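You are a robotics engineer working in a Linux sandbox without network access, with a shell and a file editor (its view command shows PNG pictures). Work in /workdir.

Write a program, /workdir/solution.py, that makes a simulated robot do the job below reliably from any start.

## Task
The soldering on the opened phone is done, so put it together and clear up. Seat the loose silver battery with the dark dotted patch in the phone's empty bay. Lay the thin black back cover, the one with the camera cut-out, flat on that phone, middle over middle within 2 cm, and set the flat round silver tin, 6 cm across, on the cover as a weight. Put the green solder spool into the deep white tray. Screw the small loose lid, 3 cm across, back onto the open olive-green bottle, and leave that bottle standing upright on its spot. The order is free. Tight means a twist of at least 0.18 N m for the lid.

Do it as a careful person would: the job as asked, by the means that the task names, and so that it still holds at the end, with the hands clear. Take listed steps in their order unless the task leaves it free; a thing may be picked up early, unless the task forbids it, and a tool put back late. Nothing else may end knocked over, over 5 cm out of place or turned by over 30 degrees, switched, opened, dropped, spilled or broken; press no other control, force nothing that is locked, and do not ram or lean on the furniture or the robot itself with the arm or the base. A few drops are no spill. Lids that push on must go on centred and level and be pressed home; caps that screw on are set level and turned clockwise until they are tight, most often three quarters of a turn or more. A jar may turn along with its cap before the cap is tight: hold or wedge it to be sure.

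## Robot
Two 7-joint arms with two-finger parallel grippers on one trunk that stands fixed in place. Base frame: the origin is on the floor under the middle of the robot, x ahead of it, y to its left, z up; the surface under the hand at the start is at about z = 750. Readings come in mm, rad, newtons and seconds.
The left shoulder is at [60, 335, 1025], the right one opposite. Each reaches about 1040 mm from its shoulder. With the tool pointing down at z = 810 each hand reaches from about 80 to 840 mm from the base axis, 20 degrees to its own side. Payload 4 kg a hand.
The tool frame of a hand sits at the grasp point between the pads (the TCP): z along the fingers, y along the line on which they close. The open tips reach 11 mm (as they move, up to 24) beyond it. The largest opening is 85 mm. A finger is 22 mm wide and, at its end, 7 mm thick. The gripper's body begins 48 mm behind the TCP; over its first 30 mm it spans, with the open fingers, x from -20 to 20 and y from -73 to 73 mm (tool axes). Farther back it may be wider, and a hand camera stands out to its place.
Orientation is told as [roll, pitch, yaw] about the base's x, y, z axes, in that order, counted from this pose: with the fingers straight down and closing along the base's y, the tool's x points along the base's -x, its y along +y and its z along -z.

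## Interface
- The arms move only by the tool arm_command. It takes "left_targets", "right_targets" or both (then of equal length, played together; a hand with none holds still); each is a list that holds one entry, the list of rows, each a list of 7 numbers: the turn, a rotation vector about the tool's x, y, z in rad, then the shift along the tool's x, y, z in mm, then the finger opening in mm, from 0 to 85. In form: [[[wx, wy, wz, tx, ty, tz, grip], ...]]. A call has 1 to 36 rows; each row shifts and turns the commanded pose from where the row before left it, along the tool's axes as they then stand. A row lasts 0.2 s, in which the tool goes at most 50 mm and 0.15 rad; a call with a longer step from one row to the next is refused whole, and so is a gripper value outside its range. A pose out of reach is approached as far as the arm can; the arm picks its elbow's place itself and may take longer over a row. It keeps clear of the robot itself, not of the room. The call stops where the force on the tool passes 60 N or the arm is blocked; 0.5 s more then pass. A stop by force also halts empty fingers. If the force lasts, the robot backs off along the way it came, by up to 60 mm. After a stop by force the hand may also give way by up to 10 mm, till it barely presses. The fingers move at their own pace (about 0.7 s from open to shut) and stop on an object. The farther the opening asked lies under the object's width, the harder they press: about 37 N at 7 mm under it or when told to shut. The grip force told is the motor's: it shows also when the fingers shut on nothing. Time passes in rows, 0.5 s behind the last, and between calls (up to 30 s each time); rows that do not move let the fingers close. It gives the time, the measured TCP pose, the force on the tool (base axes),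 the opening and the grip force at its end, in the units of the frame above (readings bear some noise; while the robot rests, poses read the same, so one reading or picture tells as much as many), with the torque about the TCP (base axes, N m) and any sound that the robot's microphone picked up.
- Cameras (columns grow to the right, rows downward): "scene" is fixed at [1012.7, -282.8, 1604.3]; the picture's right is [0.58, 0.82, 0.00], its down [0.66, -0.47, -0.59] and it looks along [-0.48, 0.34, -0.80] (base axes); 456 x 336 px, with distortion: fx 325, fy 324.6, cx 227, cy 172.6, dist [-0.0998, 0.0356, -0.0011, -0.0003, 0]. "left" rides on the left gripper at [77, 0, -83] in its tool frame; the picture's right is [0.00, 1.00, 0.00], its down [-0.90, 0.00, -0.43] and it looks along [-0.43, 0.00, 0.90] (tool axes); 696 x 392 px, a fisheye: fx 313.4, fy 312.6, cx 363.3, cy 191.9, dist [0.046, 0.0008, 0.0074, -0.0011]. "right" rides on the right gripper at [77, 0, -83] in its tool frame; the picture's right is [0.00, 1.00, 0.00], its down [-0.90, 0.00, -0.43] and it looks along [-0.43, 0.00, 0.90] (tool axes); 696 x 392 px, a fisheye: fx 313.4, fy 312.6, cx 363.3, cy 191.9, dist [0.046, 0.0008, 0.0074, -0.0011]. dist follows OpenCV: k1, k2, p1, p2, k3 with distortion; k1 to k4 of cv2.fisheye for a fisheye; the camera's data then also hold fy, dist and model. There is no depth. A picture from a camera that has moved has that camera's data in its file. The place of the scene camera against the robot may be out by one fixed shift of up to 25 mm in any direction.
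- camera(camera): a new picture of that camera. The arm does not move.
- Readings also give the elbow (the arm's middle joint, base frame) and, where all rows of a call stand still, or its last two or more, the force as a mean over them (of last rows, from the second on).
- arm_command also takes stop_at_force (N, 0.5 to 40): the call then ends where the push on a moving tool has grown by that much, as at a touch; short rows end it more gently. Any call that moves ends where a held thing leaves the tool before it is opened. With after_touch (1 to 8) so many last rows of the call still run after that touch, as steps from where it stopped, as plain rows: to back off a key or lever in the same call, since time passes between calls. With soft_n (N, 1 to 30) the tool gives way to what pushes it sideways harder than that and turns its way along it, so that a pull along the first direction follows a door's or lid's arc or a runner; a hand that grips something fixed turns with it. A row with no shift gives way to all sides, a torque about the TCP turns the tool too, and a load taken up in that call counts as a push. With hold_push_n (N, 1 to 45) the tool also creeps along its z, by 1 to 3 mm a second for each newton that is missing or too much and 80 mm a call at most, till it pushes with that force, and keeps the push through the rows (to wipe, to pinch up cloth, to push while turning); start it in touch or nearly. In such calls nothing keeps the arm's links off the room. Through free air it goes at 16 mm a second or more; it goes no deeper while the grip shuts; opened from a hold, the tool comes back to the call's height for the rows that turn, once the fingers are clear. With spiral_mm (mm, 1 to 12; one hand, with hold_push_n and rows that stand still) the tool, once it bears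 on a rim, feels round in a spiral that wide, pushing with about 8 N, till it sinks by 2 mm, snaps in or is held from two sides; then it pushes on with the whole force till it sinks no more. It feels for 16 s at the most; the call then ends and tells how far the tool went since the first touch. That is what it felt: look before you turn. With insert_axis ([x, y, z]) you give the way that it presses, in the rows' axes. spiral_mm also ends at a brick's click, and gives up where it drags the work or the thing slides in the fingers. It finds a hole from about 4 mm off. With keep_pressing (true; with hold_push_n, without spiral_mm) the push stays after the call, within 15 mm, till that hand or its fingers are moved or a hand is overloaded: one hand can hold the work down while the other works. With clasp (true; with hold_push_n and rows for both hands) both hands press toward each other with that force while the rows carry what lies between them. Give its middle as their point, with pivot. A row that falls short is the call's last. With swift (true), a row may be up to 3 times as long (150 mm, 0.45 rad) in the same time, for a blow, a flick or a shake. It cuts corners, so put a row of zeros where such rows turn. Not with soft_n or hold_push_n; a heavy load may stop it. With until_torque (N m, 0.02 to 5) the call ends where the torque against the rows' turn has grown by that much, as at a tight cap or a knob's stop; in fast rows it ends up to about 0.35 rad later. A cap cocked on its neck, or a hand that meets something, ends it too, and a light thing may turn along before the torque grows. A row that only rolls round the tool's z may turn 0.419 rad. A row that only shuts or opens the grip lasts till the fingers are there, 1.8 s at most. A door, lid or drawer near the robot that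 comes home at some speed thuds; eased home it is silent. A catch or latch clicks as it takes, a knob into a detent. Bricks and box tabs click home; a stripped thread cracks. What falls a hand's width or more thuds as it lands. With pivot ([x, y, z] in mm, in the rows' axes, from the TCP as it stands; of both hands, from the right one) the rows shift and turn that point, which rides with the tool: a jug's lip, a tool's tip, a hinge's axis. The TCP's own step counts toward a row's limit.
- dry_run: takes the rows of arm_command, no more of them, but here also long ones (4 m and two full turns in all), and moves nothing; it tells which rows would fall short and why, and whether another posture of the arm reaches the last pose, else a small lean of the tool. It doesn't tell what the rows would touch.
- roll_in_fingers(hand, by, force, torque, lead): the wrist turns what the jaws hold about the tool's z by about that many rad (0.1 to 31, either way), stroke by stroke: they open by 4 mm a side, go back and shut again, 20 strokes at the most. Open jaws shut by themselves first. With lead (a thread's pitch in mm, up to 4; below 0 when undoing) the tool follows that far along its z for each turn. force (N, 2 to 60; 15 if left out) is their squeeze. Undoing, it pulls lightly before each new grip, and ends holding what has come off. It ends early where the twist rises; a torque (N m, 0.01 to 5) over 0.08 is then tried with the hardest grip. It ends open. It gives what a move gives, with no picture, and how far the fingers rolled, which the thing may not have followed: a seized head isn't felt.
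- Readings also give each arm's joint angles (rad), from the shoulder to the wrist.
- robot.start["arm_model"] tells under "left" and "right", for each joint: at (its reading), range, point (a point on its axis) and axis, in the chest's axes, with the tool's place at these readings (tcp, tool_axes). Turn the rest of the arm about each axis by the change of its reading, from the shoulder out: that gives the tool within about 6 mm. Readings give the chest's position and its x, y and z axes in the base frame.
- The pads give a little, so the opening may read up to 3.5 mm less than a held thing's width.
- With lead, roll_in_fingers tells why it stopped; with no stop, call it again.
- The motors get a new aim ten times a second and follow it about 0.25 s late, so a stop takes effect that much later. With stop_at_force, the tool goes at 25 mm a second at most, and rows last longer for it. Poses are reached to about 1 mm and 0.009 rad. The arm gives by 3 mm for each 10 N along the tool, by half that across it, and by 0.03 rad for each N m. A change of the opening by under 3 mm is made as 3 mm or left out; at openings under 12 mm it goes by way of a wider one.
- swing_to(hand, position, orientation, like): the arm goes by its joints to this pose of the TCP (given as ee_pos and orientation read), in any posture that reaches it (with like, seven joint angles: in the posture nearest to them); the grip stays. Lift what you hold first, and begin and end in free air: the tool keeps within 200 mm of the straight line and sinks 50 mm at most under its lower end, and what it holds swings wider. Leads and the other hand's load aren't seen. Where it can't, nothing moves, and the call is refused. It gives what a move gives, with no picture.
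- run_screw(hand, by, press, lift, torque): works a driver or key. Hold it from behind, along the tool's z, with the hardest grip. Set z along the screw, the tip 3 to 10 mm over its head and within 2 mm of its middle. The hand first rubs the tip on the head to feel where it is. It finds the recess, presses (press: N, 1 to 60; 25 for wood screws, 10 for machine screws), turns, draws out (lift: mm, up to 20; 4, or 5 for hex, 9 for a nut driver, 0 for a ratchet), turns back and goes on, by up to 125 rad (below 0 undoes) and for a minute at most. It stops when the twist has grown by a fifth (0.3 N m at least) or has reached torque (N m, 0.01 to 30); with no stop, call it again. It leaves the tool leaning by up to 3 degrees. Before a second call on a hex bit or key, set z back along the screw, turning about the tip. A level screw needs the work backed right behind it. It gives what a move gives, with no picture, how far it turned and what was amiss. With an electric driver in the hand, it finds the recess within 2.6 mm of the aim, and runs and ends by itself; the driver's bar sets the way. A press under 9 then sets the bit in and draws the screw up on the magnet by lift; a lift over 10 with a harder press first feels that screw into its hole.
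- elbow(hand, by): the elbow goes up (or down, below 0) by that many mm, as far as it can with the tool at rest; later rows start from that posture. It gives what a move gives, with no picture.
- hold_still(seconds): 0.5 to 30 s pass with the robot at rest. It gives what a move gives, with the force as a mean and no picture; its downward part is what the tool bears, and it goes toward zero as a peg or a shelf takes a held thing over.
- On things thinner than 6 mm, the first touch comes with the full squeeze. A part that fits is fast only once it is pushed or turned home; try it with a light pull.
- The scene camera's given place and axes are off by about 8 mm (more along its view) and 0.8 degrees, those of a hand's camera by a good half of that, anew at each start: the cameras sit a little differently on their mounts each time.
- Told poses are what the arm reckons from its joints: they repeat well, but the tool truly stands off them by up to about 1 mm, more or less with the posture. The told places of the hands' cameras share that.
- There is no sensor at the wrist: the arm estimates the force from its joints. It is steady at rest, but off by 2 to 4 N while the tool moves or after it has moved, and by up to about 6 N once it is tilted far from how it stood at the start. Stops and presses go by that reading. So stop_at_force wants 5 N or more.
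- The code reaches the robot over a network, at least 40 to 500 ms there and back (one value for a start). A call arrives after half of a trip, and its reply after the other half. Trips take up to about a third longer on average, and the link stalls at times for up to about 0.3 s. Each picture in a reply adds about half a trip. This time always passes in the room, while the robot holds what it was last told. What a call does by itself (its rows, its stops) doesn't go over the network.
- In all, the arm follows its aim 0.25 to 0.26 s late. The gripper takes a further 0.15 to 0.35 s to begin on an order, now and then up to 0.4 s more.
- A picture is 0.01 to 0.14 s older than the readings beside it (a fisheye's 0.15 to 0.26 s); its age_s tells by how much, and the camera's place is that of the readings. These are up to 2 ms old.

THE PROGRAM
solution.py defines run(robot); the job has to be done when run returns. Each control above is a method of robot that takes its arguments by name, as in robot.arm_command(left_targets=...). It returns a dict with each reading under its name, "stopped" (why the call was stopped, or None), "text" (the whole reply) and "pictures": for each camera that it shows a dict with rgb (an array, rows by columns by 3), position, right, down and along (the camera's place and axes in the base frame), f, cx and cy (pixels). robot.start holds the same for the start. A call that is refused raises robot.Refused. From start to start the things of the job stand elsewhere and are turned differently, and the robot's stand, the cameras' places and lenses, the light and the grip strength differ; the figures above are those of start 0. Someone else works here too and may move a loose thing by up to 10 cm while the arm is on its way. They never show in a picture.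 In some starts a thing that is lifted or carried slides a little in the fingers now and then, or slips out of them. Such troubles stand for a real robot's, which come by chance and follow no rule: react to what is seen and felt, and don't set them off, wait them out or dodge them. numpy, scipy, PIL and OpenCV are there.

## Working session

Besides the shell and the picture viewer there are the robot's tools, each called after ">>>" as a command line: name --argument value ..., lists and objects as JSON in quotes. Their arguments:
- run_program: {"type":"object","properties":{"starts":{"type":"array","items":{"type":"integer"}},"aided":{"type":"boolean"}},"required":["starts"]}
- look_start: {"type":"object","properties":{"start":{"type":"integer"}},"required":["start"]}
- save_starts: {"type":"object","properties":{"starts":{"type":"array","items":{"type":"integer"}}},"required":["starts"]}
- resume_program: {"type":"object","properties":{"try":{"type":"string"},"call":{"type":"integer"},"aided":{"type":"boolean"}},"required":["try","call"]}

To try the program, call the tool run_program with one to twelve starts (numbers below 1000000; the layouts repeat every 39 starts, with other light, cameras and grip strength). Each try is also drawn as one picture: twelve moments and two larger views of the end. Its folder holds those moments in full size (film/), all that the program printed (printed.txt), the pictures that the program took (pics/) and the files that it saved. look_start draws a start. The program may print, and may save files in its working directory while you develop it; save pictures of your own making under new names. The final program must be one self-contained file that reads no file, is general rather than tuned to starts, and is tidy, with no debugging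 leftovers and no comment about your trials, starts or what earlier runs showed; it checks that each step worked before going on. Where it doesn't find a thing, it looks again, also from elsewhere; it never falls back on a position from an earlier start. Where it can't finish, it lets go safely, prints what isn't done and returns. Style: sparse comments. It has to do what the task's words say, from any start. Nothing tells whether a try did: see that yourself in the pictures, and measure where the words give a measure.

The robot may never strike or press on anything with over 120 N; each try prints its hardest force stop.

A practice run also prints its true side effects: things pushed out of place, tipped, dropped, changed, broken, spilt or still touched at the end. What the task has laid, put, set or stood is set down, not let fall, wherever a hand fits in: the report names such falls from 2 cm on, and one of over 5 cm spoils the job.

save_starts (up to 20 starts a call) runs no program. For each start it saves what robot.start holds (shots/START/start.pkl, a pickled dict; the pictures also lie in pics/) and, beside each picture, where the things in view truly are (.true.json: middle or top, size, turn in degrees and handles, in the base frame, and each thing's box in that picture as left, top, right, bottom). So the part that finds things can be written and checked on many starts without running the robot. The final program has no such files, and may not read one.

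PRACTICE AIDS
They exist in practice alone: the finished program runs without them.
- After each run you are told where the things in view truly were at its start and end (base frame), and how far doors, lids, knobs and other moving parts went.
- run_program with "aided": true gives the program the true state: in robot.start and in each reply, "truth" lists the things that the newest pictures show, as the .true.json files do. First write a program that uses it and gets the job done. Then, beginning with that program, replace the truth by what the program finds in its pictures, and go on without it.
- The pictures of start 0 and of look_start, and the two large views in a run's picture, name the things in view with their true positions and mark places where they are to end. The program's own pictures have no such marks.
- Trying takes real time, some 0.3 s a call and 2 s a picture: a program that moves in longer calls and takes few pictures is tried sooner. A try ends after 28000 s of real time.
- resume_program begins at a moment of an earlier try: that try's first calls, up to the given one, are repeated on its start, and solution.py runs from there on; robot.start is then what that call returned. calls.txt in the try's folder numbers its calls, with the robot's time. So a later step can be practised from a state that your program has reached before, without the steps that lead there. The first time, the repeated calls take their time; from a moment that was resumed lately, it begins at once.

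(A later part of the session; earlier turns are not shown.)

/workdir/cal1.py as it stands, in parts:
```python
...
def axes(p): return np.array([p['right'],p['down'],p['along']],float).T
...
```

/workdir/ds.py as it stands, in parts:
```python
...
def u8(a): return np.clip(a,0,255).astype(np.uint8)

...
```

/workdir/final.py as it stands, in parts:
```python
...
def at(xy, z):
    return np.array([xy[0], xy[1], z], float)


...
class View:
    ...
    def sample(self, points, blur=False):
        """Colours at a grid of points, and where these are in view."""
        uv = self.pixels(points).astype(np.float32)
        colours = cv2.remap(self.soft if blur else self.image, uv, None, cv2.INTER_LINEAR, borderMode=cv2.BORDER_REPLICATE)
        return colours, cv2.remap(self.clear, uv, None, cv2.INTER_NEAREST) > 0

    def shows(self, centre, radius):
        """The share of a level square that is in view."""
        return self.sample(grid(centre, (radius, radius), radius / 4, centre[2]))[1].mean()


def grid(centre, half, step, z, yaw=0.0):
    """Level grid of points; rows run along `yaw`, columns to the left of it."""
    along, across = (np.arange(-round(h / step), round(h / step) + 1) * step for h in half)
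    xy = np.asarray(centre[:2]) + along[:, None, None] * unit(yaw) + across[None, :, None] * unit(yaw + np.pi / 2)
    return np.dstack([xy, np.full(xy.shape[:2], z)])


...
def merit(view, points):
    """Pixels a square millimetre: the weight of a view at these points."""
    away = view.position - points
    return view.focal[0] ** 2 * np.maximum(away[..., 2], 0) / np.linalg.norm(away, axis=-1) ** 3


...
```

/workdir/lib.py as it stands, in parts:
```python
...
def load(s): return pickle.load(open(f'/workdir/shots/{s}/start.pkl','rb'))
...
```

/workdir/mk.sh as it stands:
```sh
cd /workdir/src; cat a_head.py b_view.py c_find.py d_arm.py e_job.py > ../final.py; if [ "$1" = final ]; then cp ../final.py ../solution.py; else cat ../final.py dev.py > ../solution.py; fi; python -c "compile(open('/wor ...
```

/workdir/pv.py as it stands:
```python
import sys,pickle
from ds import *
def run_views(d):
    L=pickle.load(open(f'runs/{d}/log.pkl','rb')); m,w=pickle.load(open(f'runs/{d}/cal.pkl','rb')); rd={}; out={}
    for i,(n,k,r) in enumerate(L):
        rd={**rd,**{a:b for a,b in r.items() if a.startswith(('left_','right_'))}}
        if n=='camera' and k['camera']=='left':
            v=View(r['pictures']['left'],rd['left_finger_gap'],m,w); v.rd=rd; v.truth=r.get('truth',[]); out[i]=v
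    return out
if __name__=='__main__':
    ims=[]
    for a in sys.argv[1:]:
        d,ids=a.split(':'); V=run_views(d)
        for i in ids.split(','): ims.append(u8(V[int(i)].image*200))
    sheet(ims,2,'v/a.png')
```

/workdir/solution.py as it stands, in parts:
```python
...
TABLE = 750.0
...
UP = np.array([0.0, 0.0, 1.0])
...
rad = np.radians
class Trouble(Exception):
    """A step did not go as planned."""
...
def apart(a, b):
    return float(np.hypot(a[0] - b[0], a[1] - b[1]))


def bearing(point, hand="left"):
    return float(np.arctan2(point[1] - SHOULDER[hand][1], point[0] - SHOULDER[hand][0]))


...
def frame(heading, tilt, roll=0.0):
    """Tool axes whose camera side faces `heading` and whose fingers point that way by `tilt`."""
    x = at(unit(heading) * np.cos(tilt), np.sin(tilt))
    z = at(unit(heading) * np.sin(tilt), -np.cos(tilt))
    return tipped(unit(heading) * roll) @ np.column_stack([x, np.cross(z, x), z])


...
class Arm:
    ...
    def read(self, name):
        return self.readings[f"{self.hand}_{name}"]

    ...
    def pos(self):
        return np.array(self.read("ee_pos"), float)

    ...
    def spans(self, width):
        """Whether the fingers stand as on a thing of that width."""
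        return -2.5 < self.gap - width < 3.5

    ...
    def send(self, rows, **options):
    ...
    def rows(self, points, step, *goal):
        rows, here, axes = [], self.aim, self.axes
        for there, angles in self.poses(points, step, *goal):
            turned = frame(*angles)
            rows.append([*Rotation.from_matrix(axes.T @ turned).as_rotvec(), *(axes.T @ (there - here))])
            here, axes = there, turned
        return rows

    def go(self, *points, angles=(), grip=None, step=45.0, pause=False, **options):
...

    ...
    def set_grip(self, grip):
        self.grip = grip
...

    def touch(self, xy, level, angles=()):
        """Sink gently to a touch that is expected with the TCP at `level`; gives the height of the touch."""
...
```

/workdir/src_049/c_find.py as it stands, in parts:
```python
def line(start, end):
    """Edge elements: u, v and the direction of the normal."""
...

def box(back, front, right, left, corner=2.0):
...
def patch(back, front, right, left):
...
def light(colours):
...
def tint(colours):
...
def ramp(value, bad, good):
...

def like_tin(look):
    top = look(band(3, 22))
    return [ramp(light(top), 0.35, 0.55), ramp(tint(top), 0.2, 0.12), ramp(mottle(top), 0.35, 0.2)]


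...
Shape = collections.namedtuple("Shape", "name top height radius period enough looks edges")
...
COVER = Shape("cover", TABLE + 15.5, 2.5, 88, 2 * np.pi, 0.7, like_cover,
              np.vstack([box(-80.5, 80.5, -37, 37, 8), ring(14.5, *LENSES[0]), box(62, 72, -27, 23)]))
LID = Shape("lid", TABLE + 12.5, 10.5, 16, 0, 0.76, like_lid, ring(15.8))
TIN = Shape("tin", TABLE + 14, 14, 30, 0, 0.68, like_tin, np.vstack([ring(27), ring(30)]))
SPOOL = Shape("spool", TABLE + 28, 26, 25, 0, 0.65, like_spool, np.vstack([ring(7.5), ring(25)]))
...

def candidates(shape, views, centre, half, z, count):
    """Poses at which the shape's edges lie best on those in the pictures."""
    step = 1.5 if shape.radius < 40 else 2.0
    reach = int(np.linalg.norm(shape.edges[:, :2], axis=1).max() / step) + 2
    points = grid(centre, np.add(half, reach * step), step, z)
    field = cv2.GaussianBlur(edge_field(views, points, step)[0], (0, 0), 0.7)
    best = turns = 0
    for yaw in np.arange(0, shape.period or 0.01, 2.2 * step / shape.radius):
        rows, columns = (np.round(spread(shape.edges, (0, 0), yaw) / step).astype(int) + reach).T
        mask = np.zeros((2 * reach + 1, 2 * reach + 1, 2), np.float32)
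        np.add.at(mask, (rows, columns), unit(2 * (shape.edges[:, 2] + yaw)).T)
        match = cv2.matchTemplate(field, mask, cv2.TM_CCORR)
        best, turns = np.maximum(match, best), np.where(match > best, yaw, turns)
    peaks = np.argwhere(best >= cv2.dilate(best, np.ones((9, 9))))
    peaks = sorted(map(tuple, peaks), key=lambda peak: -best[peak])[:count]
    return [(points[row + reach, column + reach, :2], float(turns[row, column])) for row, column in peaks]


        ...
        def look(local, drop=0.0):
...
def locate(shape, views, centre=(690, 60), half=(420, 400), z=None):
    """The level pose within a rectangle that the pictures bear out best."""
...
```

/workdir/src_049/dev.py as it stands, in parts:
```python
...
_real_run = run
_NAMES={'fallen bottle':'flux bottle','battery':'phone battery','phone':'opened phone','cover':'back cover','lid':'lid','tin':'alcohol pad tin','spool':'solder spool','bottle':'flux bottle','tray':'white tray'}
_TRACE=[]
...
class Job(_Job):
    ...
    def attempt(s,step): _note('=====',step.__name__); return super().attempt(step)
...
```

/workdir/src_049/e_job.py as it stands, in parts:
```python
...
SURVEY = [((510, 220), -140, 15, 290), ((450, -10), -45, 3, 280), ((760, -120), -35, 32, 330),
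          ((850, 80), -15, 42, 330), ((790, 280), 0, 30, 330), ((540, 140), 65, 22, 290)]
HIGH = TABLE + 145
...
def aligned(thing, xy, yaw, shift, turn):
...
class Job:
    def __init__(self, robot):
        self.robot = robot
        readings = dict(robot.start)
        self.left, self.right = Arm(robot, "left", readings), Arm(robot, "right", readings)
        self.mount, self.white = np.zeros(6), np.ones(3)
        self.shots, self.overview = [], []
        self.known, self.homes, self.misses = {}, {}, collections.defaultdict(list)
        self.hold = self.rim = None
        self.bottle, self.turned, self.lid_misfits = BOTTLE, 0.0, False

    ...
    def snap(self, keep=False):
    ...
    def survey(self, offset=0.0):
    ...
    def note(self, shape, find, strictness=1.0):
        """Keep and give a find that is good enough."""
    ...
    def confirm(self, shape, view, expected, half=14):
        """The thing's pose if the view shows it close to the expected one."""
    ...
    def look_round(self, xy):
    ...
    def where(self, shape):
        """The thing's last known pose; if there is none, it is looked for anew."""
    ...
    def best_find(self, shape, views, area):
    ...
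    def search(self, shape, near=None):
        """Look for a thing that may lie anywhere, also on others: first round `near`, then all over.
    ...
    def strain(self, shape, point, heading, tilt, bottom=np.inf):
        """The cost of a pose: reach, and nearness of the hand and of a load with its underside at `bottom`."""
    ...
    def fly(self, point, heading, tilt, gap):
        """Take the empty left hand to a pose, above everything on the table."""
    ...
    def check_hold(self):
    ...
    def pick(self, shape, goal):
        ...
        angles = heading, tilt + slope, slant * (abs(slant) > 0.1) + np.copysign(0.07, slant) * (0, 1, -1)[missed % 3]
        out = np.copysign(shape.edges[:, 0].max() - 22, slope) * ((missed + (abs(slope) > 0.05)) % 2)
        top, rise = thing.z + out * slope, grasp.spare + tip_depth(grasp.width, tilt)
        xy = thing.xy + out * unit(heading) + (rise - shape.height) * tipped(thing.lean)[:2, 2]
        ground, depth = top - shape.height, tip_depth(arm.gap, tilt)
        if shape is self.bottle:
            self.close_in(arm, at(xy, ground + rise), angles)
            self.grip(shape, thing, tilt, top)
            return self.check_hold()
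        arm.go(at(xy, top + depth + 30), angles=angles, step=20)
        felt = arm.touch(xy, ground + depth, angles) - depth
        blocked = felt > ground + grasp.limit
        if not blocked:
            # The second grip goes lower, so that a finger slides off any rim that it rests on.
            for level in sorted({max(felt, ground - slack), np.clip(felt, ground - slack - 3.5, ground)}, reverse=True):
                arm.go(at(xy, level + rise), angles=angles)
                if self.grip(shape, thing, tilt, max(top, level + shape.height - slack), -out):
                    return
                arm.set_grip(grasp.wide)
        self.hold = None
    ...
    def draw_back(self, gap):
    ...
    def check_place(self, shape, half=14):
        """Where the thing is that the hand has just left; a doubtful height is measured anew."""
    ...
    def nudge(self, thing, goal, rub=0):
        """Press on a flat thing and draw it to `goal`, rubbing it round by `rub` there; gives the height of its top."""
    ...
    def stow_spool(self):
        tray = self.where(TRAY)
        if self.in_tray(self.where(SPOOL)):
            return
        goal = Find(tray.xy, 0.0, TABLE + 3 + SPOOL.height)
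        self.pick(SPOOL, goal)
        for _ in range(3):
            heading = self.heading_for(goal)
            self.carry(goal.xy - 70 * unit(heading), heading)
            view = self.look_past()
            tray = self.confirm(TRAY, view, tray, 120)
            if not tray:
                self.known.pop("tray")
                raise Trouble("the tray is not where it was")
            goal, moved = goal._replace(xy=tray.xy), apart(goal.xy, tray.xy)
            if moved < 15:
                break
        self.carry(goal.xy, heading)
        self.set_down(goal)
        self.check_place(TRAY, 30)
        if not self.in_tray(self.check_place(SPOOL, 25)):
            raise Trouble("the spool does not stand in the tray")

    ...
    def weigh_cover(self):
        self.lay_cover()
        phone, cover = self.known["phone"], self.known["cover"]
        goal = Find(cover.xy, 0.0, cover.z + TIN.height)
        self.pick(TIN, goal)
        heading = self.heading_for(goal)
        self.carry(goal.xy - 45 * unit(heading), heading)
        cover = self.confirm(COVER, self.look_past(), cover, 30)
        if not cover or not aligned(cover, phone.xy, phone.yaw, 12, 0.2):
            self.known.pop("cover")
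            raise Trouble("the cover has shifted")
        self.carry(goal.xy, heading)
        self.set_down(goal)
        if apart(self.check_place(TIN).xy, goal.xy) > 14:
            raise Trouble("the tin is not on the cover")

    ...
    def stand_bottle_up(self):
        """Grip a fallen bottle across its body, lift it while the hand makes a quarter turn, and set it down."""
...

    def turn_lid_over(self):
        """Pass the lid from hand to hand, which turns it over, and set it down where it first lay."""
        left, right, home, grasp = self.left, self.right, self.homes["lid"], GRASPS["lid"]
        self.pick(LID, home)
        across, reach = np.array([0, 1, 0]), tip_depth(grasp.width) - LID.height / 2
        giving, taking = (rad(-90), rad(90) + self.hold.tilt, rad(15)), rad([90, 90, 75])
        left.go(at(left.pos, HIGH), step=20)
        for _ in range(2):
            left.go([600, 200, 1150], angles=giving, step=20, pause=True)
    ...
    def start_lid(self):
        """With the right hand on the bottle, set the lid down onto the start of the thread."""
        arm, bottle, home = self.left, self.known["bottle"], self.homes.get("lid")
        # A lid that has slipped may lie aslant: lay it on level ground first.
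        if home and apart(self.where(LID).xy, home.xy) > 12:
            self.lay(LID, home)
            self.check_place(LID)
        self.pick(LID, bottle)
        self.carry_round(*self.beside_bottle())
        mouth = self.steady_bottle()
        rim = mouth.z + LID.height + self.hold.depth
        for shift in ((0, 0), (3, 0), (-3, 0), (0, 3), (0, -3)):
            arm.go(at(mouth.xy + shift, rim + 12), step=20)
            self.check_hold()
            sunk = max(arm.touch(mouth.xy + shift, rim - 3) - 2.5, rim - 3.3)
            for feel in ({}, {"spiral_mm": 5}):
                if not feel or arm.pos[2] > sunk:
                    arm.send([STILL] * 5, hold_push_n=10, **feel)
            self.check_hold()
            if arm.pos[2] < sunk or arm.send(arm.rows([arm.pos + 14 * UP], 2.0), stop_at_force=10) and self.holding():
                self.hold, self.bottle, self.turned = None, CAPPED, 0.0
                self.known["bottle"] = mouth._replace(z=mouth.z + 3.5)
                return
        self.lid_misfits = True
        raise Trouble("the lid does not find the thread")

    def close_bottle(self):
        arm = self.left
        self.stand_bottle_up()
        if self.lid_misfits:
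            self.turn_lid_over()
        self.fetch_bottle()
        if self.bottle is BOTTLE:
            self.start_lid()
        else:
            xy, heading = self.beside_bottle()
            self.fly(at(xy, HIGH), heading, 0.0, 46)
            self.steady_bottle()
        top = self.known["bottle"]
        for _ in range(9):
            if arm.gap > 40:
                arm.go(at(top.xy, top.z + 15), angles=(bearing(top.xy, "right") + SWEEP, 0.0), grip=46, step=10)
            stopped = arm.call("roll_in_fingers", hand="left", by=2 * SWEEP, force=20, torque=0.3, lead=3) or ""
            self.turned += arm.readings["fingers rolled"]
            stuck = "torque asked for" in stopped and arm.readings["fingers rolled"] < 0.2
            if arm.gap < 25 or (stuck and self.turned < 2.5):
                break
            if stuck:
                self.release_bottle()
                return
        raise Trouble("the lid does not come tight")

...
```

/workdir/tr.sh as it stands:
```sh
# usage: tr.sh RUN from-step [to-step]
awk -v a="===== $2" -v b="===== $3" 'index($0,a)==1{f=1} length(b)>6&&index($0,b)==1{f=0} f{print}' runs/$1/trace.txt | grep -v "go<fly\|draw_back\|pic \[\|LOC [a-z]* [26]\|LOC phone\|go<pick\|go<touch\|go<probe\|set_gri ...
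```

```bash
cd /workdir && python - <<'E'
import pickle,glob,numpy as np
seen=0
for f in sorted(glob.glob('shots/*/start.pkl'))[:40]:
    p=pickle.load(open(f,'rb'))['pictures']['scene']
    print(f[6:9],p['rgb'].shape,p.get('model'),p['f'],p.get('dist'),np.round(p['position']),np.round(p['along'],2))
E
cat src/stage.py
```

```text
0/s (336, 456, 3) radial 325.0 [-0.0998  0.0356 -0.0011 -0.0003  0.    ] [1013. -283. 1604.] [-0.48  0.34 -0.8 ]
1/s (336, 456, 3) radial 341.9 [-0.0998  0.0356 -0.0011 -0.0003  0.    ] [1140. -182. 1409.] [-0.73  0.21 -0.65]
10/ (336, 456, 3) radial 312.5 [-0.0998  0.0356 -0.0011 -0.0003  0.    ] [ 954.  498. 1574.] [-0.4  -0.43 -0.81]
11/ (336, 456, 3) radial 394.9 [-0.0998  0.0356 -0.0011 -0.0003  0.    ] [1014.  527. 1456.] [-0.48 -0.56 -0.68]
12/ (336, 456, 3) radial 368.6 [-0.0998  0.0356 -0.0011 -0.0003  0.    ] [1184.  428. 1351.] [-0.66 -0.5  -0.55]
13/ (336, 456, 3) radial 330.2 [-0.0998  0.0356 -0.0011 -0.0003  0.    ] [ 925.  206. 1604.] [-0.47 -0.24 -0.85]
14/ (336, 456, 3) radial 318.0 [-0.0998  0.0356 -0.0011 -0.0003  0.    ] [1166. -140. 1569.] [-0.61  0.19 -0.77]
15/ (336, 456, 3) radial 348.3 [-0.0998  0.0356 -0.0011 -0.0003  0.    ] [1296.  -24. 1401.] [-0.78  0.06 -0.63]
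16/ (336, 456, 3) radial 311.5 [-0.0998  0.0356 -0.0011 -0.0003  0.    ] [1205.  -11. 1453.] [-0.7  -0.01 -0.71]
17/ (336, 456, 3) radial 398.0 [-0.0998  0.0356 -0.0011 -0.0003  0.    ] [  49.  424. 1593.] [ 0.54 -0.47 -0.7 ]
18/ (336, 456, 3) radial 413.9 [-0.0998  0.0356 -0.0011 -0.0003  0.    ] [1405.  -26. 1853.] [-0.63  0.04 -0.77]
19/ (336, 456, 3) radial 308.2 [-0.0998  0.0356 -0.0011 -0.0003  0.    ] [1152. -366. 1401.] [-0.64  0.4  -0.66]
2/s (336, 456, 3) radial 290.1 [-0.0998  0.0356 -0.0011 -0.0003  0.    ] [1051. -254. 1590.] [-0.52  0.28 -0.81]
20/ (336, 456, 3) radial 342.4 [-0.0998  0.0356 -0.0011 -0.0003  0.    ] [ 989.  152. 1617.] [-0.52 -0.17 -0.84]
21/ (336, 456, 3) radial 335.2 [-0.0998  0.0356 -0.0011 -0.0003  0.    ] [1284.  -94. 1389.] [-0.76  0.09 -0.64]
22/ (336, 456, 3) radial 294.5 [-0.0998  0.0356 -0.0011 -0.0003  0.    ] [ 954. -325. 1584.] [-0.4   0.41 -0.82]
23/ (336, 456, 3) radial 305.1 [-0.0998  0.0356 -0.0011 -0.0003  0.    ] [ 788.  565. 1644.] [-0.22 -0.48 -0.85]
24/ (336, 456, 3) radial 294.5 [-0.0998  0.0356 -0.0011 -0.0003  0.    ] [1061. -371. 1572.] [-0.46  0.36 -0.81]
25/ (336, 456, 3) radial 305.4 [-0.0998  0.0356 -0.0011 -0.0003  0.    ] [ 986.  383. 1664.] [-0.34 -0.32 -0.88]
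26/ (336, 456, 3) radial 344.1 [-0.0998  0.0356 -0.0011 -0.0003  0.    ] [1104.    5. 1553.] [-0.64  0.08 -0.77]
27/ (336, 456, 3) radial 318.1 [-0.0998  0.0356 -0.0011 -0.0003  0.    ] [ 935.  582. 1486.] [-0.36 -0.62 -0.7 ]
28/ (336, 456, 3) radial 363.0 [-0.0998  0.0356 -0.0011 -0.0003  0.    ] [1027.  260. 1576.] [-0.52 -0.3  -0.8 ]
29/ (336, 456, 3) radial 414.6 [-0.0998  0.0356 -0.0011 -0.0003  0.    ] [1055.  320. 1445.] [-0.61 -0.44 -0.66]
3/s (336, 456, 3) radial 309.4 [-0.0998  0.0356 -0.0011 -0.0003  0.    ] [1116.  237. 1542.] [-0.58 -0.23 -0.78]
30/ (336, 456, 3) radial 330.4 [-0.0998  0.0356 -0.0011 -0.0003  0.    ] [1177.  -44. 1471.] [-0.68  0.18 -0.71]
31/ (336, 456, 3) radial 336.6 [-0.0998  0.0356 -0.0011 -0.0003  0.    ] [1089.  178. 1526.] [-0.6  -0.26 -0.76]
32/ (336, 456, 3) radial 334.8 [-0.0998  0.0356 -0.0011 -0.0003  0.    ] [1201.  286. 1419.] [-0.64 -0.32 -0.7 ]
33/ (336, 456, 3) radial 299.5 [-0.0998  0.0356 -0.0011 -0.0003  0.    ] [ 886. -553. 1502.] [-0.38  0.55 -0.74]
34/ (336, 456, 3) radial 394.6 [-0.0998  0.0356 -0.0011 -0.0003  0.    ] [1012.  366. 1614.] [-0.48 -0.36 -0.8 ]
35/ (336, 456, 3) radial 314.2 [-0.0998  0.0356 -0.0011 -0.0003  0.    ] [1231.  295. 1452.] [-0.66 -0.28 -0.7 ]
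36/ (336, 456, 3) radial 343.1 [-0.0998  0.0356 -0.0011 -0.0003  0.    ] [1253. -162. 1350.] [-0.78  0.18 -0.6 ]
37/ (336, 456, 3) radial 334.6 [-0.0998  0.0356 -0.0011 -0.0003  0.    ] [1261.   24. 1359.] [-0.79  0.01 -0.62]
38/ (336, 456, 3) radial 342.4 [-0.0998  0.0356 -0.0011 -0.0003  0.    ] [ 928.  484. 1642.] [-0.36 -0.44 -0.82]
4/s (336, 456, 3) radial 291.4 [-0.0998  0.0356 -0.0011 -0.0003  0.    ] [1179.  401. 1476.] [-0.61 -0.33 -0.72]
5/s (336, 456, 3) radial 324.6 [-0.0998  0.0356 -0.0011 -0.0003  0.    ] [1163.   60. 1500.] [-0.68 -0.07 -0.73]
6/s (336, 456, 3) radial 328.6 [-0.0998  0.0356 -0.0011 -0.0003  0.    ] [ 772. -395. 1635.] [-0.2   0.47 -0.86]
7/s (336, 456, 3) radial 414.6 [-0.0998  0.0356 -0.0011 -0.0003  0.    ] [ 852. -603. 1863.] [-0.22  0.51 -0.83]
8/s (336, 456, 3) radial 414.6 [-0.0998  0.0356 -0.0011 -0.0003  0.    ] [1161.  436. 1397.] [-0.62 -0.53 -0.58]
9/s (336, 456, 3) radial 284.8 [-0.0998  0.0356 -0.0011 -0.0003  0.    ] [1025. -102. 1600.] [-0.52  0.07 -0.85]

import random
class Stage(Job):
    todo={}
    def carry(s,xy,heading):
        name=s.hold.shape.name; arm=s.left
        if s.todo.get(name) and apart(arm.pos,xy)>60:
            share=s.todo[name].pop(0)
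            bottom=TABLE+GRASPS[name].lift; level=bottom+s.hold.shape.height+s.hold.depth
            arm.go(at(arm.pos,level),step=15); s.check_hold()
            rows=arm.rows(s.route(at(xy,level),heading,bottom),getattr(GRASPS[name],'pace',30),heading,s.hold.tilt)
            k=max(0,int(share*len(rows))-2); g=min(85,GRASPS[name].width+(5 if name=='bottle' else 8))
            part=[[float(v) for v in r]+[float(arm.grip if i<k else g)] for i,r in enumerate(rows[:min(k+4,36)])]
            arm.call('arm_command',left_targets=[part]); arm.aim,arm.axes=arm.measured(); arm.grip=0 ; arm.set_grip(max(0,GRASPS[name].width-12) if name!='bottle' else 85)
            t=_SPY[0].truth.get(_NAMES[name]); print('staged drop',name,round(share,2),t['centre'],t.get('yaw'),'tilt',t.get('tilt'))
            raise Trouble('staged')
        return super().carry(xy,heading)
```

```bash
cd /workdir && cat > e10.py <<'E'
from pv import *
W=run_views('049_start138'); ov=[W[i] for i in sorted(W)[:6]]
pts=grid((700,150),(450,700),2,756)
best=np.zeros(pts.shape[:2]); img=np.zeros(pts.shape)
for v in ov:
    c,s=v.sample(pts); m=merit(v,pts)*s; img[m>best]=c[m>best]; best=np.maximum(best,m)
cv2.imwrite('v/a.png',cv2.resize(np.vstack([u8(img*200)[...,::-1],u8(np.dstack([np.sqrt(best)*200]*3))]),None,fx=1.4,fy=1.4))
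print([ (round(v.shows(at((590,690),766),15),2), round(float(merit(v,at((590,690),766))),2)) for v in ov])
E
python e10.py
```

```text
[(np.float64(0.0), 0.15), (np.float64(0.0), 0.05), (np.float64(0.0), 0.05), (np.float64(0.0), 0.1), (np.float64(0.74), 0.2), (np.float64(0.0), 0.1)]
```

View /workdir/v/a.png

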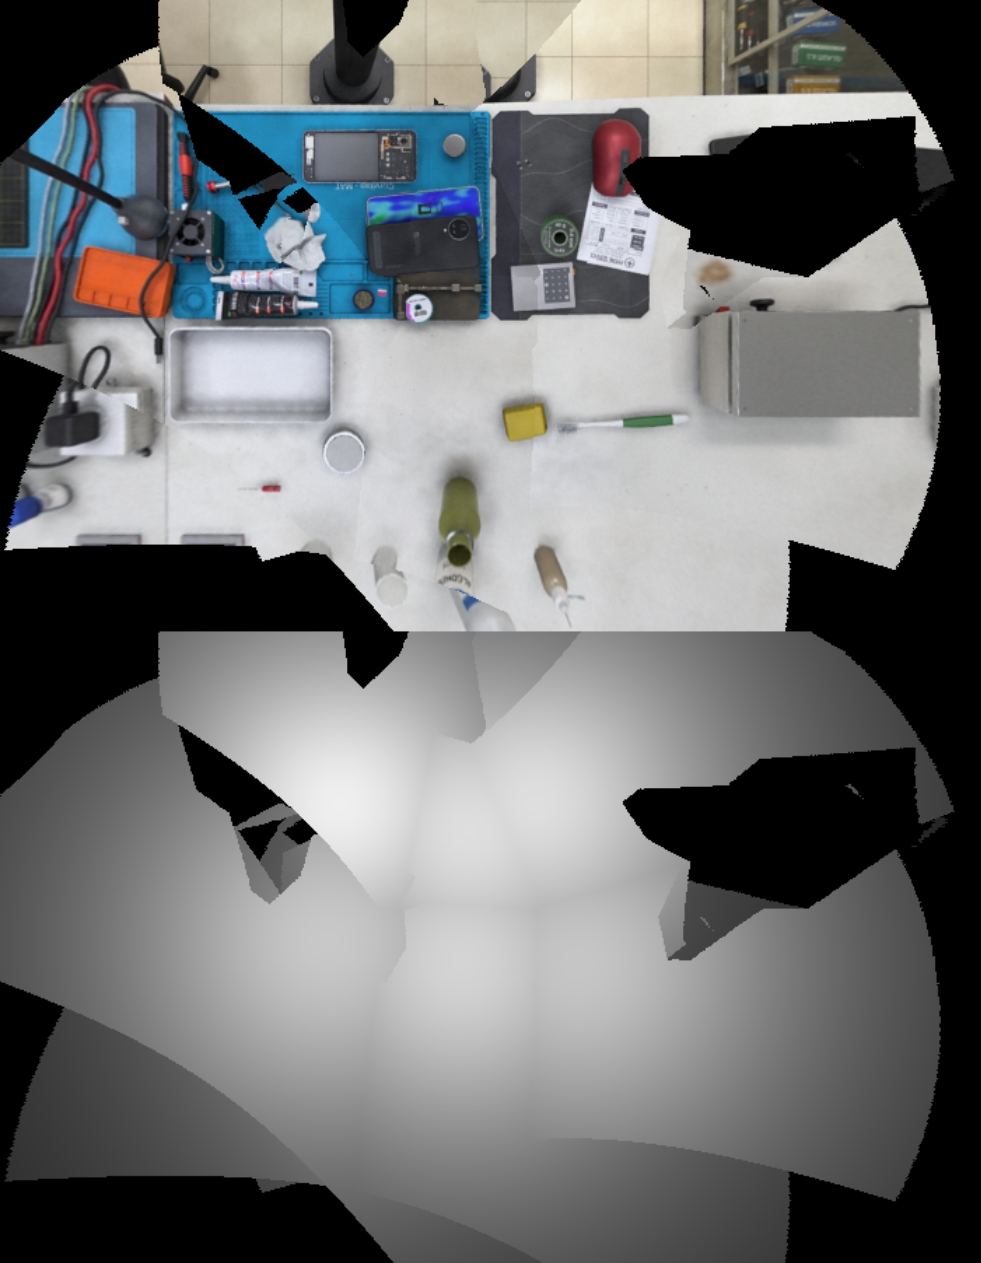

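```bash
cd /workdir && python - <<'E'
p='src/c_find.py'; s=open(p).read()
s=s.replace('''def like_tin(look):''','''def like_lid_on_edge(look):
    side = look(patch(-12, 12, -3.5, 3.5))
    return [ramp(tint(side), 0.3, 0.18), ramp(light(side), 0.12, 0.22)]


def like_tin(look):''')
s=s.replace('''TIN = Shape(''','''ON_EDGE = Shape("lid on edge", TABLE + 19, 19, 17, np.pi, 0.3, like_lid_on_edge,
                np.vstack([box(-16.5, 16.5, -5.8, 5.8, 1)] + [line((u, -2.5), (u, 2.5)) for u in range(-9, 10, 3)]))
TIN = Shape(''')
s=s.replace('''def candidates(shape''','''def changed_places(before, after):
    """Where two surveys from the same poses differ, the plainest change first."""
    points = grid((680, 200), (400, 560), 3, TABLE + 10)
    total, weights = 0.0, 1e-3
    for old, new in zip(before, after):
        (then, seen_then), (now, seen_now) = old.sample(points, blur=True), new.sample(points, blur=True)
        weight = (seen_then & seen_now) * merit(new, points) ** 2
        total, weights = total + weight * abs(np.sqrt(now) - np.sqrt(then)).max(axis=2), weights + weight
    change = cv2.GaussianBlur(total / weights, (0, 0), 3)
    peaks = (change >= cv2.dilate(change, np.ones((25, 25)))) & (change > 0.05)
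    return points[peaks][np.argsort(-change[peaks]), :2]


def candidates(shape''')
open(p,'w').write(s)
p='src/e_job.py'; s=open(p).read()
s=s.replace('''((850, 80), -15, 42, 330), ((790, 280), 0, 30, 330), ((540, 140), 65, 22, 290)]''','''((850, 80), -15, 42, 330), ((790, 280), 0, 30, 330), ((560, 560), 15, 20, 310), ((540, 140), 65, 22, 290)]''')
s=s.replace("self.shots, self.overview = [], []","self.shots, self.overview, self.before_lid = [], [], []")
s=s.replace('''    def turn_lid_over(self):''','''    def trace_lid(self):
        """Find a lid that has rolled off by what has changed on the table since it was taken."""
        home = self.homes["lid"]
        for xy in sorted(changed_places(self.before_lid, self.survey())[:4], key=lambda xy: apart(xy, home.xy) < 20):
            views, area = self.look_round(xy), (xy, (18, 18))
            if self.note(LID, self.best_find(LID, views, area)):
                return
            lid = self.note(ON_EDGE, locate(ON_EDGE, views, *area))
            if lid and apart(lid.xy, self.where(self.bottle).xy) > 30:
                self.lay_lid_flat(lid, home.xy)
                return

    def lay_lid_flat(self, lid, xy):
        """Take a lid that stands on its edge by its faces, and let it tip over at `xy`."""
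        arm, level = self.left, TABLE + 38
        heading = min((lid.yaw, lid.yaw + np.pi), key=lambda h: self.strain(LID, at(lid.xy, level), h, 0.0))
        self.fly(at(lid.xy, level + 70), heading, 0.0, 40)
        lid = self.confirm(ON_EDGE, self.snap(), lid)
        if not lid:
            raise Trouble("the lid could not be made out from close by")
        arm.go(at(lid.xy, level + 35), at(lid.xy, level), angles=(heading,), step=5, stop_at_force=8)
        arm.set_grip(0)
        if not arm.spans(LID.height):
            raise Trouble("the fingers did not get round the lid")
        aslant = bearing(xy), 0.0, rad(32)
        arm.go(at(arm.pos, HIGH), step=20)
        arm.go(at(xy, HIGH), at(xy, level + 25), angles=aslant, step=25)
        arm.touch(xy, level - 2, aslant)
        arm.set_grip(30)
        arm.go(arm.pos - 60 * arm.axes[:, 2], angles=aslant, step=5)
        self.search(LID, xy)

    def turn_lid_over(self):''')
s=s.replace('''        arm, bottle, home = self.left, self.known["bottle"], self.homes.get("lid")
''','''        arm, bottle, home = self.left, self.known["bottle"], self.homes.get("lid")
        self.before_lid = self.before_lid or self.survey()
''')
s=s.replace('''            self.check_hold()
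            if arm.pos[2] < sunk or''','''            self.check_hold()
            if arm.pos[2] < rim - 12:
                raise Trouble("the lid has slid in the fingers")
            if arm.pos[2] < sunk or''')
s=s.replace('''        self.stand_bottle_up()
        if self.lid_misfits:''','''        self.stand_bottle_up()
        if "lid" in self.homes and "lid" not in self.known:
            self.trace_lid()
        if self.lid_misfits:''')
s=s.replace('''        for _ in range(3):
            if aligned(cover, goal.xy, goal.yaw, 8, 0.12):
                return
            if not aligned(cover, goal.xy, goal.yaw, 30, 0.5):
                break
            self.nudge(cover, goal)
            cover = self.check_place(COVER, 30)
        raise Trouble("the cover is not squarely on the phone")''','''        for _ in range(3):
            if aligned(cover, goal.xy, goal.yaw, 8, 0.12) or not aligned(cover, goal.xy, goal.yaw, 30, 0.5):
                break
            self.nudge(cover, goal)
            cover = self.check_place(COVER, 30)
        if not aligned(cover, goal.xy, goal.yaw, 14, 0.2):
            raise Trouble("the cover is not squarely on the phone")''')
s=s.replace("aligned(cover, phone.xy, phone.yaw, 12, 0.2)","aligned(cover, phone.xy, phone.yaw, 17, 0.25)")
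open(p,'w').write(s)
E
sed -i "s/_NAMES={'fallen/_NAMES={'lid on edge':'lid','fallen/" src/dev.py
cat > src/exp.py <<'E'

_cp=changed_places
def changed_places(a,b):
    r=_cp(a,b); print('changes',np.round(r).tolist()); return r
def _real_run(robot):
    job=Job(robot); job.left.set_grip(85); job.left.go(at(job.left.pos,HIGH+40)); job.attempt(job.prepare)
    arm=job.left; print('lid',job.known['lid'].xy)
    job.before_lid=job.survey()
    lid=job.known['lid']; job.homes['lid']=lid; h=bearing(lid.xy)
    job.fly(at(lid.xy,TABLE+80),h,rad(-45),48)
    z=frame(h,rad(-45))[:,2]; P=at(lid.xy,TABLE+10.5)-17*z
    arm.go(P-40*z,angles=(h,rad(-45))); arm.send(arm.rows([P+2*UP],4,h,rad(-45)),stop_at_force=8); arm.set_grip(0); print('gap',arm.gap)
    d=at(lid.xy,TABLE+7.3)-arm.pos; loc=arm.axes.T@d
    xy,h2=np.array(SPOT[:2],float),rad(SPOT[2])
    arm.go(at(arm.pos,HIGH+20)); arm.go(at(xy,HIGH+20),angles=(h2,rad(45)))
    P=at(xy,TABLE+15.8)-frame(h2,rad(45))@loc
    arm.go(P+25*UP); arm.touch(P,P[2]); arm.set_grip(50); job.draw_back(85)
    del job.known['lid']
    print(job.attempt(job.close_bottle))
SPOT=(610,450,35)
E
sh mk.sh; cat src/exp.py >> solution.py
```

```text
1395 ../final.py
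```

>>> resume_program --try "049_start138" --call 161 --aided true

```text
start 138: the program ran to its end; ended at 351 s after 52 calls; force stops 0; side effects: flux bottle was pushed out of place; picture: runs/050_start138/film.png
truly, at the start (base frame, mm): phone battery middle [660.0, 226.0, 754.0], turned -86.0 degrees; phone battery bay top [474.0, -55.0, 755.0], turned -90.0 degrees; back cover middle [600.0, 53.0, 765.0], turned -85.0 degrees; opened phone middle [474.0, -37.0, 756.0], turned -90.0 degrees; alcohol pad tin middle [893.0, -59.0, 757.0], turned -160.0 degrees; solder spool middle [582.0, 247.0, 765.0], turned -2.0 degrees; white tray top [779.0, -183.0, 753.0], turned -90.0 degrees; flux bottle middle [959.0, 107.0, 791.0], turned 71.0 degrees; lamp head middle [521.0, -280.0, 1115.0], turned to -0.0 degrees (shut 0.0, open 50.0); gooseneck lamp middle [561.0, -331.0, 947.0], turned -90.0 degrees; precision screwdriver middle [509.0, -183.0, 762.0], turned 15.0 degrees; tweezers middle [520.0, -178.0, 755.0], turned -130.0 degrees; tweezers leg middle [528.0, -175.0, 755.0], turned to -0.0 degrees (shut 0.0, open 4.0); screwdriver swivel cap middle [521.0, -244.0, 760.0], turned to -7.6 degrees (shut 0.0, open 360.0); rubber-grip screwdriver middle [508.0, -280.0, 761.0], turned 4.0 degrees; secondary mouse button middle [505.0, 309.0, 771.0], turned to -0.0 degrees (shut 0.0, open 2.0)
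truly, at the end (base frame, mm): phone battery bay top [472.0, -57.0, 755.0], turned -90.0 degrees; back cover middle [472.0, -38.0, 762.0], turned -91.0 degrees; opened phone middle [472.0, -38.0, 756.0], turned -90.0 degrees; alcohol pad tin middle [472.0, -42.0, 770.0], turned 172.0 degrees; solder spool middle [778.0, -185.0, 767.0], turned 41.0 degrees; white tray top [778.0, -184.0, 753.0], turned -90.0 degrees; flux bottle middle [654.0, 238.0, 793.0], turned 71.0 degrees; lid middle [460.0, 100.0, 758.0], turned -90.0 degrees; sim card holder middle [548.0, 65.0, 755.0], turned -85.0 degrees; phone case middle [562.0, 56.0, 758.0], turned -85.0 degrees; connector bracket middle [487.0, 192.0, 753.0], turned 25.0 degrees; connector bracket middle [483.0, 204.0, 753.0], turned -140.0 degrees; board holder middle [665.0, 74.0, 764.0], turned -90.0 degrees; holder jaw middle [665.0, 33.0, 767.0], slid to -0.0 (shut 0.0, open 35.0); silicone repair mat middle [557.0, -77.0, 753.0], turned -90.0 degrees; opening pick middle [551.0, -104.0, 753.0], turned -123.0 degrees
truly, parts that move: lamp head turns from 0 (shut) to 50 (open) degrees: -0 at the start, -0 to -0 on the way, -0 at the end; tweezers leg turns from 0 (shut) to 4 (open) degrees: -0 at the start, -0 to -0 on the way, -0 at the end; screwdriver swivel cap turns from 0 (shut) to 360 (open) degrees: -7.6 at the start, -7.6 to -7.6 on the way, -7.6 at the end; secondary mouse button turns from 0 (shut) to 2 (open) degrees: -0 at the start, -0 to -0 on the way, -0 at the end; primary mouse button turns from 0 (shut) to 2 (open) degrees: -0 at the start, -0 to -0 on the way, -0 at the end; focus knob turns from -150 (shut) to 150 (open) degrees: -0.7 at the start, -0.7 to -0.7 on the way, -0.7 at the end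; heating plate switch slides from 0 (shut) to 8 (open) mm: -0 at the start, -0 to -0 on the way, -0 at the end; fan rotor turns from 0 (shut) to 360 (open) degrees: 0 at the start, 0 to 0 on the way, 0 at the end
lid [458.8  98.8]
gap 0.0
Traceback (most recent call last):
  File "solution.py", line 1441, in run
    try: _real_run(rb)
         ~~~~~~~~~^^^^
  File "solution.py", line 1460, in _real_run
    arm.go(at(arm.pos,HIGH+20)); arm.go(at(xy,HIGH+20),angles=(h2,rad(45)))
    ~~~~~~^^^^^^^^^^^^^^^^^^^^^
  File "solution.py", line 555, in go
    raise Trouble(f"the {self.hand} arm did not get there ({stopped or 'out of reach'})")
<run_path>.Trouble: the left arm did not get there (out of reach)
t 350.8
```

```bash
cd /workdir && sed -i 's/rad(-45)/rad(TT)/g; s/rad(45)/rad(-TT)/g; s/^SPOT=.*/SPOT=(610,450,125); TT=45/; s/h=bearing(lid.xy)$/h=rad(-75)/' src/exp.py && sed -i 's/arm.go(at(arm.pos,HIGH+20)); arm.go(at(xy,HIGH+20),angles=(h2,rad(-TT)))/arm.go(at(arm.pos,HIGH+20)); arm.go(at((560,330),HIGH+20),angles=(h2,0)); arm.go(at(xy,HIGH+20),angles=(h2,rad(-TT)))/' src/exp.py; sh mk.sh; cat src/exp.py >> solution.py
```

```text
1395 ../final.py
```

>>> resume_program --try "049_start138" --call 161 --aided true

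```text
start 138: the program ran to its end; ended at 586 s after 151 calls; force stops 0; side effects: flux bottle was pushed out of place; picture: runs/051_start138/film.png
truly, at the start (base frame, mm): phone battery middle [660.0, 226.0, 754.0], turned -86.0 degrees; phone battery bay top [474.0, -55.0, 755.0], turned -90.0 degrees; back cover middle [600.0, 53.0, 765.0], turned -85.0 degrees; opened phone middle [474.0, -37.0, 756.0], turned -90.0 degrees; alcohol pad tin middle [893.0, -59.0, 757.0], turned -160.0 degrees; solder spool middle [582.0, 247.0, 765.0], turned -2.0 degrees; white tray top [779.0, -183.0, 753.0], turned -90.0 degrees; flux bottle middle [959.0, 107.0, 791.0], turned 71.0 degrees; lamp head middle [521.0, -280.0, 1115.0], turned to -0.0 degrees (shut 0.0, open 50.0); gooseneck lamp middle [561.0, -331.0, 947.0], turned -90.0 degrees; precision screwdriver middle [509.0, -183.0, 762.0], turned 15.0 degrees; tweezers middle [520.0, -178.0, 755.0], turned -130.0 degrees; tweezers leg middle [528.0, -175.0, 755.0], turned to -0.0 degrees (shut 0.0, open 4.0); screwdriver swivel cap middle [521.0, -244.0, 760.0], turned to -7.6 degrees (shut 0.0, open 360.0); rubber-grip screwdriver middle [508.0, -280.0, 761.0], turned 4.0 degrees; secondary mouse button middle [505.0, 309.0, 771.0], turned to -0.0 degrees (shut 0.0, open 2.0)
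truly, at the end (base frame, mm): phone battery bay top [472.0, -57.0, 755.0], turned -90.0 degrees; back cover middle [472.0, -38.0, 762.0], turned -91.0 degrees; opened phone middle [472.0, -38.0, 756.0], turned -90.0 degrees; alcohol pad tin middle [472.0, -42.0, 770.0], turned 172.0 degrees; solder spool middle [778.0, -185.0, 767.0], turned 41.0 degrees; white tray top [778.0, -184.0, 753.0], turned -90.0 degrees; flux bottle middle [651.0, 237.0, 793.0], turned 60.0 degrees; lid middle [651.0, 237.0, 833.0], turned -101.0 degrees; secondary mouse button middle [505.0, 309.0, 771.0], turned to -0.0 degrees (shut 0.0, open 2.0); primary mouse button middle [506.0, 343.0, 771.0], turned to -0.0 degrees (shut 0.0, open 2.0); job sheet middle [564.0, 340.0, 752.0], its own corners [[505.0, 405.0, 750.0], [485.0, 302.0, 752.0], [622.0, 274.0, 752.0], [643.0, 377.0, 752.0]], 100% lying open; mouse pad middle [556.0, 265.0, 751.0], turned -90.0 degrees; computer mouse middle [476.0, 326.0, 771.0], turned -91.0 degrees; connector bracket middle [483.0, 204.0, 753.0], turned -140.0 degrees; connector bracket middle [487.0, 192.0, 753.0], turned 25.0 degrees; heating plate switch middle [695.0, 470.0, 773.0], slid to -0.0 (shut 0.0, open 8.0)
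truly, parts that move: lamp head turns from 0 (shut) to 50 (open) degrees: -0 at the start, -0 to -0 on the way, -0 at the end; tweezers leg turns from 0 (shut) to 4 (open) degrees: -0 at the start, -0 to -0 on the way, -0 at the end; screwdriver swivel cap turns from 0 (shut) to 360 (open) degrees: -7.6 at the start, -7.6 to -7.6 on the way, -7.6 at the end; secondary mouse button turns from 0 (shut) to 2 (open) degrees: -0 at the start, -0 to -0 on the way, -0 at the end; primary mouse button turns from 0 (shut) to 2 (open) degrees: -0 at the start, -0 to -0 on the way, -0 at the end; mouse wheel turns from 0 (shut) to 360 (open) degrees: -0 at the start, -0 to -0 on the way, -0 at the end; holder jaw slides from 0 (shut) to 35 (open) mm: -0 at the start, -0 to -0 on the way, -0 at the end; heating plate switch slides from 0 (shut) to 8 (open) mm: -0 at the start, -0 to -0 on the way, -0 at the end
lid [458.8  98.8]
gap 31.7
changes [[458.0, 98.0], [608.0, 452.0], [467.0, 545.0]]
True
t 586.3
```

```bash
cd /workdir && sh tr.sh 051_start138 close_bottle | grep -v "close_in\|LOC bottle 1" | head -60; grep "lid on edge\|pic \['lay_lid" runs/051_start138/trace.txt
```

```text
===== close_bottle
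     SET lid 2 0.67 [608.3 449.1] 0.0 z767.1  err [-1.7 -0.9] 0.0 ztrue [745.0, 786.0] tilt 90 LOW
     LOC lid 7 0.13 [615.  458.9] 0.0 z767.1  err [5.  8.9] 0.0 ztrue [745.0, 786.0] tilt 90 LOW
     LOC lid on edge 2 0.43 [607.5 450.7] 36.1 z769.0  err [-2.5  0.7] 2.1 ztrue [745.0, 786.0] tilt 90 
     LOC lid on edge 1 0.69 [608.4 448.4] 34.7 z769.0  err [-1.6 -1.6] 0.7 ztrue [745.0, 786.0] tilt 90 
94 t436 l go<lay_lid_flat<trace_lid [607.1, 448.4, 787.6] F [0.1, 0.5, 0.8] g 40.5
95 t437 l set_grip<lay_lid_flat<trace_lid [607.1, 448.3, 787.8] F [-0.1, 0.7, 1.1] g 10.8
96 t439 l go<lay_lid_flat<trace_lid [605.3, 448.3, 895.0] F [0.4, 0.1, 0.2] g 10.8
97 t443 l go<lay_lid_flat<trace_lid [457.9, 98.2, 813.7] F [2.2, 0.6, 1.7] g 10.8
98 t446 l touch<lay_lid_flat<trace_lid [458.7, 98.6, 787.7] F [1.5, -1.4, 1.9] g 10.8 T
99 t448 l set_grip<lay_lid_flat<trace_lid [458.6, 98.7, 787.7] F [1.8, -1.3, 1.2] g 29.7
100 t451 l go<lay_lid_flat<trace_lid [442.1, 71.0, 838.6] F [0.9, -0.5, 0.6] g 29.7
     SET lid 2 0.97 [459.2  94.4] 0.0 z763.8  err [-0.8 -0.6] 0.0 ztrue [752.0, 763.0] tilt 0 
     LOC lid 7 0.97 [459.   98.9] 0.0 z763.8  err [-1.   3.9] 0.0 ztrue [752.0, 763.0] tilt 0 
     LOC lid 1 0.98 [459.3  94.6] 0.0 z763.8  err [-0.7 -0.4] 0.0 ztrue [752.0, 763.0] tilt 0 
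116 t472 l touch<pick<start_lid [459.9, 93.8, 773.7] F [0.8, 0.3, 2.0] g 47.3 T
118 t475 l set_grip<grip<pick [458.9, 95.0, 778.2] F [1.7, -0.4, 0.2] g 31.7
119 t476 l go<carry<carry_round [458.8, 95.1, 822.9] F [1.3, -0.8, 1.4] g 31.7
120 t479 l go<carry<carry_round [579.0, 312.6, 822.4] F [0.6, 0.2, 1.2] g 31.7
121 t483 r swing<steady_bottle<start_lid [577.6, 164.7, 965.3] F [-0.2, 1.1, 1.2] g 29.9 q [0.7, 0.7, -0.0, 1.9, 0.0, -0.8, 0.0]  
122 t484 r go<steady_bottle<start_lid [597.7, 186.0, 827.3] F [0.7, 0.6, 1.9] g 84.7
123 t486 l go<steady_bottle<start_lid [614.2, 276.8, 894.5] F [1.6, -0.1, 1.6] g 31.7
130 t493 r set_grip<steady_bottle<start_lid [645.7, 231.7, 805.7] F [-0.1, 0.3, 1.1] g 51.7
132 t498 l go<steady_bottle<start_lid [650.9, 238.3, 894.9] F [0.8, -0.1, 0.4] g 31.7
133 t499 l go<start_lid<close_bottle [651.1, 237.9, 868.9] F [0.5, -0.2, 0.5] g 31.7
134 t501 l touch<start_lid<close_bottle [651.7, 237.7, 859.4] F [1.2, -0.5, 1.1] g 31.7 T
136 t503 l touch<start_lid<close_bottle [651.0, 239.0, 859.6] F [1.1, 0.2, -0.4] g 31.7 T
137 t505 l start_lid<close_bottle<_real_run [651.8, 238.4, 859.3] F [-0.9, 0.5, 9.3] g 31.7
138 t522 l start_lid<close_bottle<_real_run [650.0, 238.7, 855.5] F [9.2, -1.3, 6.2] g 31.7
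139 t529 l close_bottle<_real_run [644.9, 241.9, 848.7] F [-0.5, -0.3, 1.9] g 47.5 q [0.2, 0.9, 0.0, 1.2, -0.0, 1.1, -0.1]  1.606 
140 t532 l go<close_bottle<_real_run [650.5, 237.7, 851.5] F [2.4, -1.4, 1.0] g 47.5
141 t540 l close_bottle<_real_run [652.2, 237.7, 850.8] F [0.8, -0.8, 1.0] g 47.3 q [0.2, 0.9, 0.0, 1.2, -0.0, 1.1, -0.1]  1.606 2
142 t544 l go<close_bottle<_real_run [651.4, 238.4, 851.2] F [-0.2, 0.6, 0.1] g 47.3
143 t559 l close_bottle<_real_run [651.7, 237.6, 851.6] F [0.2, -1.8, 1.5] g 47.3 q [0.2, 0.9, 0.0, 1.2, -0.0, 1.1, -0.2] the twis
144 t562 l go<close_bottle<_real_run [651.5, 238.2, 851.5] F [0.6, 0.1, 1.2] g 47.3
145 t575 l close_bottle<_real_run [651.6, 238.6, 851.8] F [1.3, 0.9, 2.4] g 47.3 q [0.3, 0.9, 0.4, 1.2, -0.3, 1.1, -1.4] the twist
146 t576 l set_grip<release_bottle<close_bottle [651.6, 238.6, 851.9] F [1.3, 1.0, 2.4] g 51.3
147 t577 l go<release_bottle<close_bottle [651.6, 238.7, 905.5] F [1.2, 0.6, 1.0] g 51.3
148 t578 l go<release_bottle<close_bottle [577.8, 313.0, 905.3] F [1.7, 0.0, 1.4] g 51.3
149 t580 r set_grip<release_bottle<close_bottle [645.8, 231.4, 805.5] F [-0.1, 2.3, 0.4] g 85.1
150 t582 r go<release_bottle<close_bottle [594.1, 181.2, 958.5] F [0.6, 0.6, -0.3] g 85.1
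151 t586 r swing<park_right<release_bottle [730.1, -190.0, 1241.1] F [-1.4, 1.5, 0.0] g 85.1 q [0.2, 0.2, -0.0, 1.5, 0.0, 0.3, 0.0
     LOC lid on edge 2 0.43 [607.5 450.7] 36.1 z769.0  err [-2.5  0.7] 2.1 ztrue [745.0, 786.0] tilt 90 
93   pic ['lay_lid_flat', 'trace_lid']
     LOC lid on edge 1 0.69 [608.4 448.4] 34.7 z769.0  err [-1.6 -1.6] 0.7 ztrue [745.0, 786.0] tilt 90 
```

```bash
cd /workdir && sed -i 's/19, 17, np.pi, 0.3, like_lid_on_edge/19, 17, np.pi, 0.5, like_lid_on_edge/' src/c_find.py && sed -i 's/lid = self.note(ON_EDGE, locate(ON_EDGE, views, \*area))/lid = self.note(ON_EDGE, locate(ON_EDGE, views, *area), 0.6)/' src/e_job.py && sh mk.sh && cp -r src src_052
```

```text
1395 ../final.py
```

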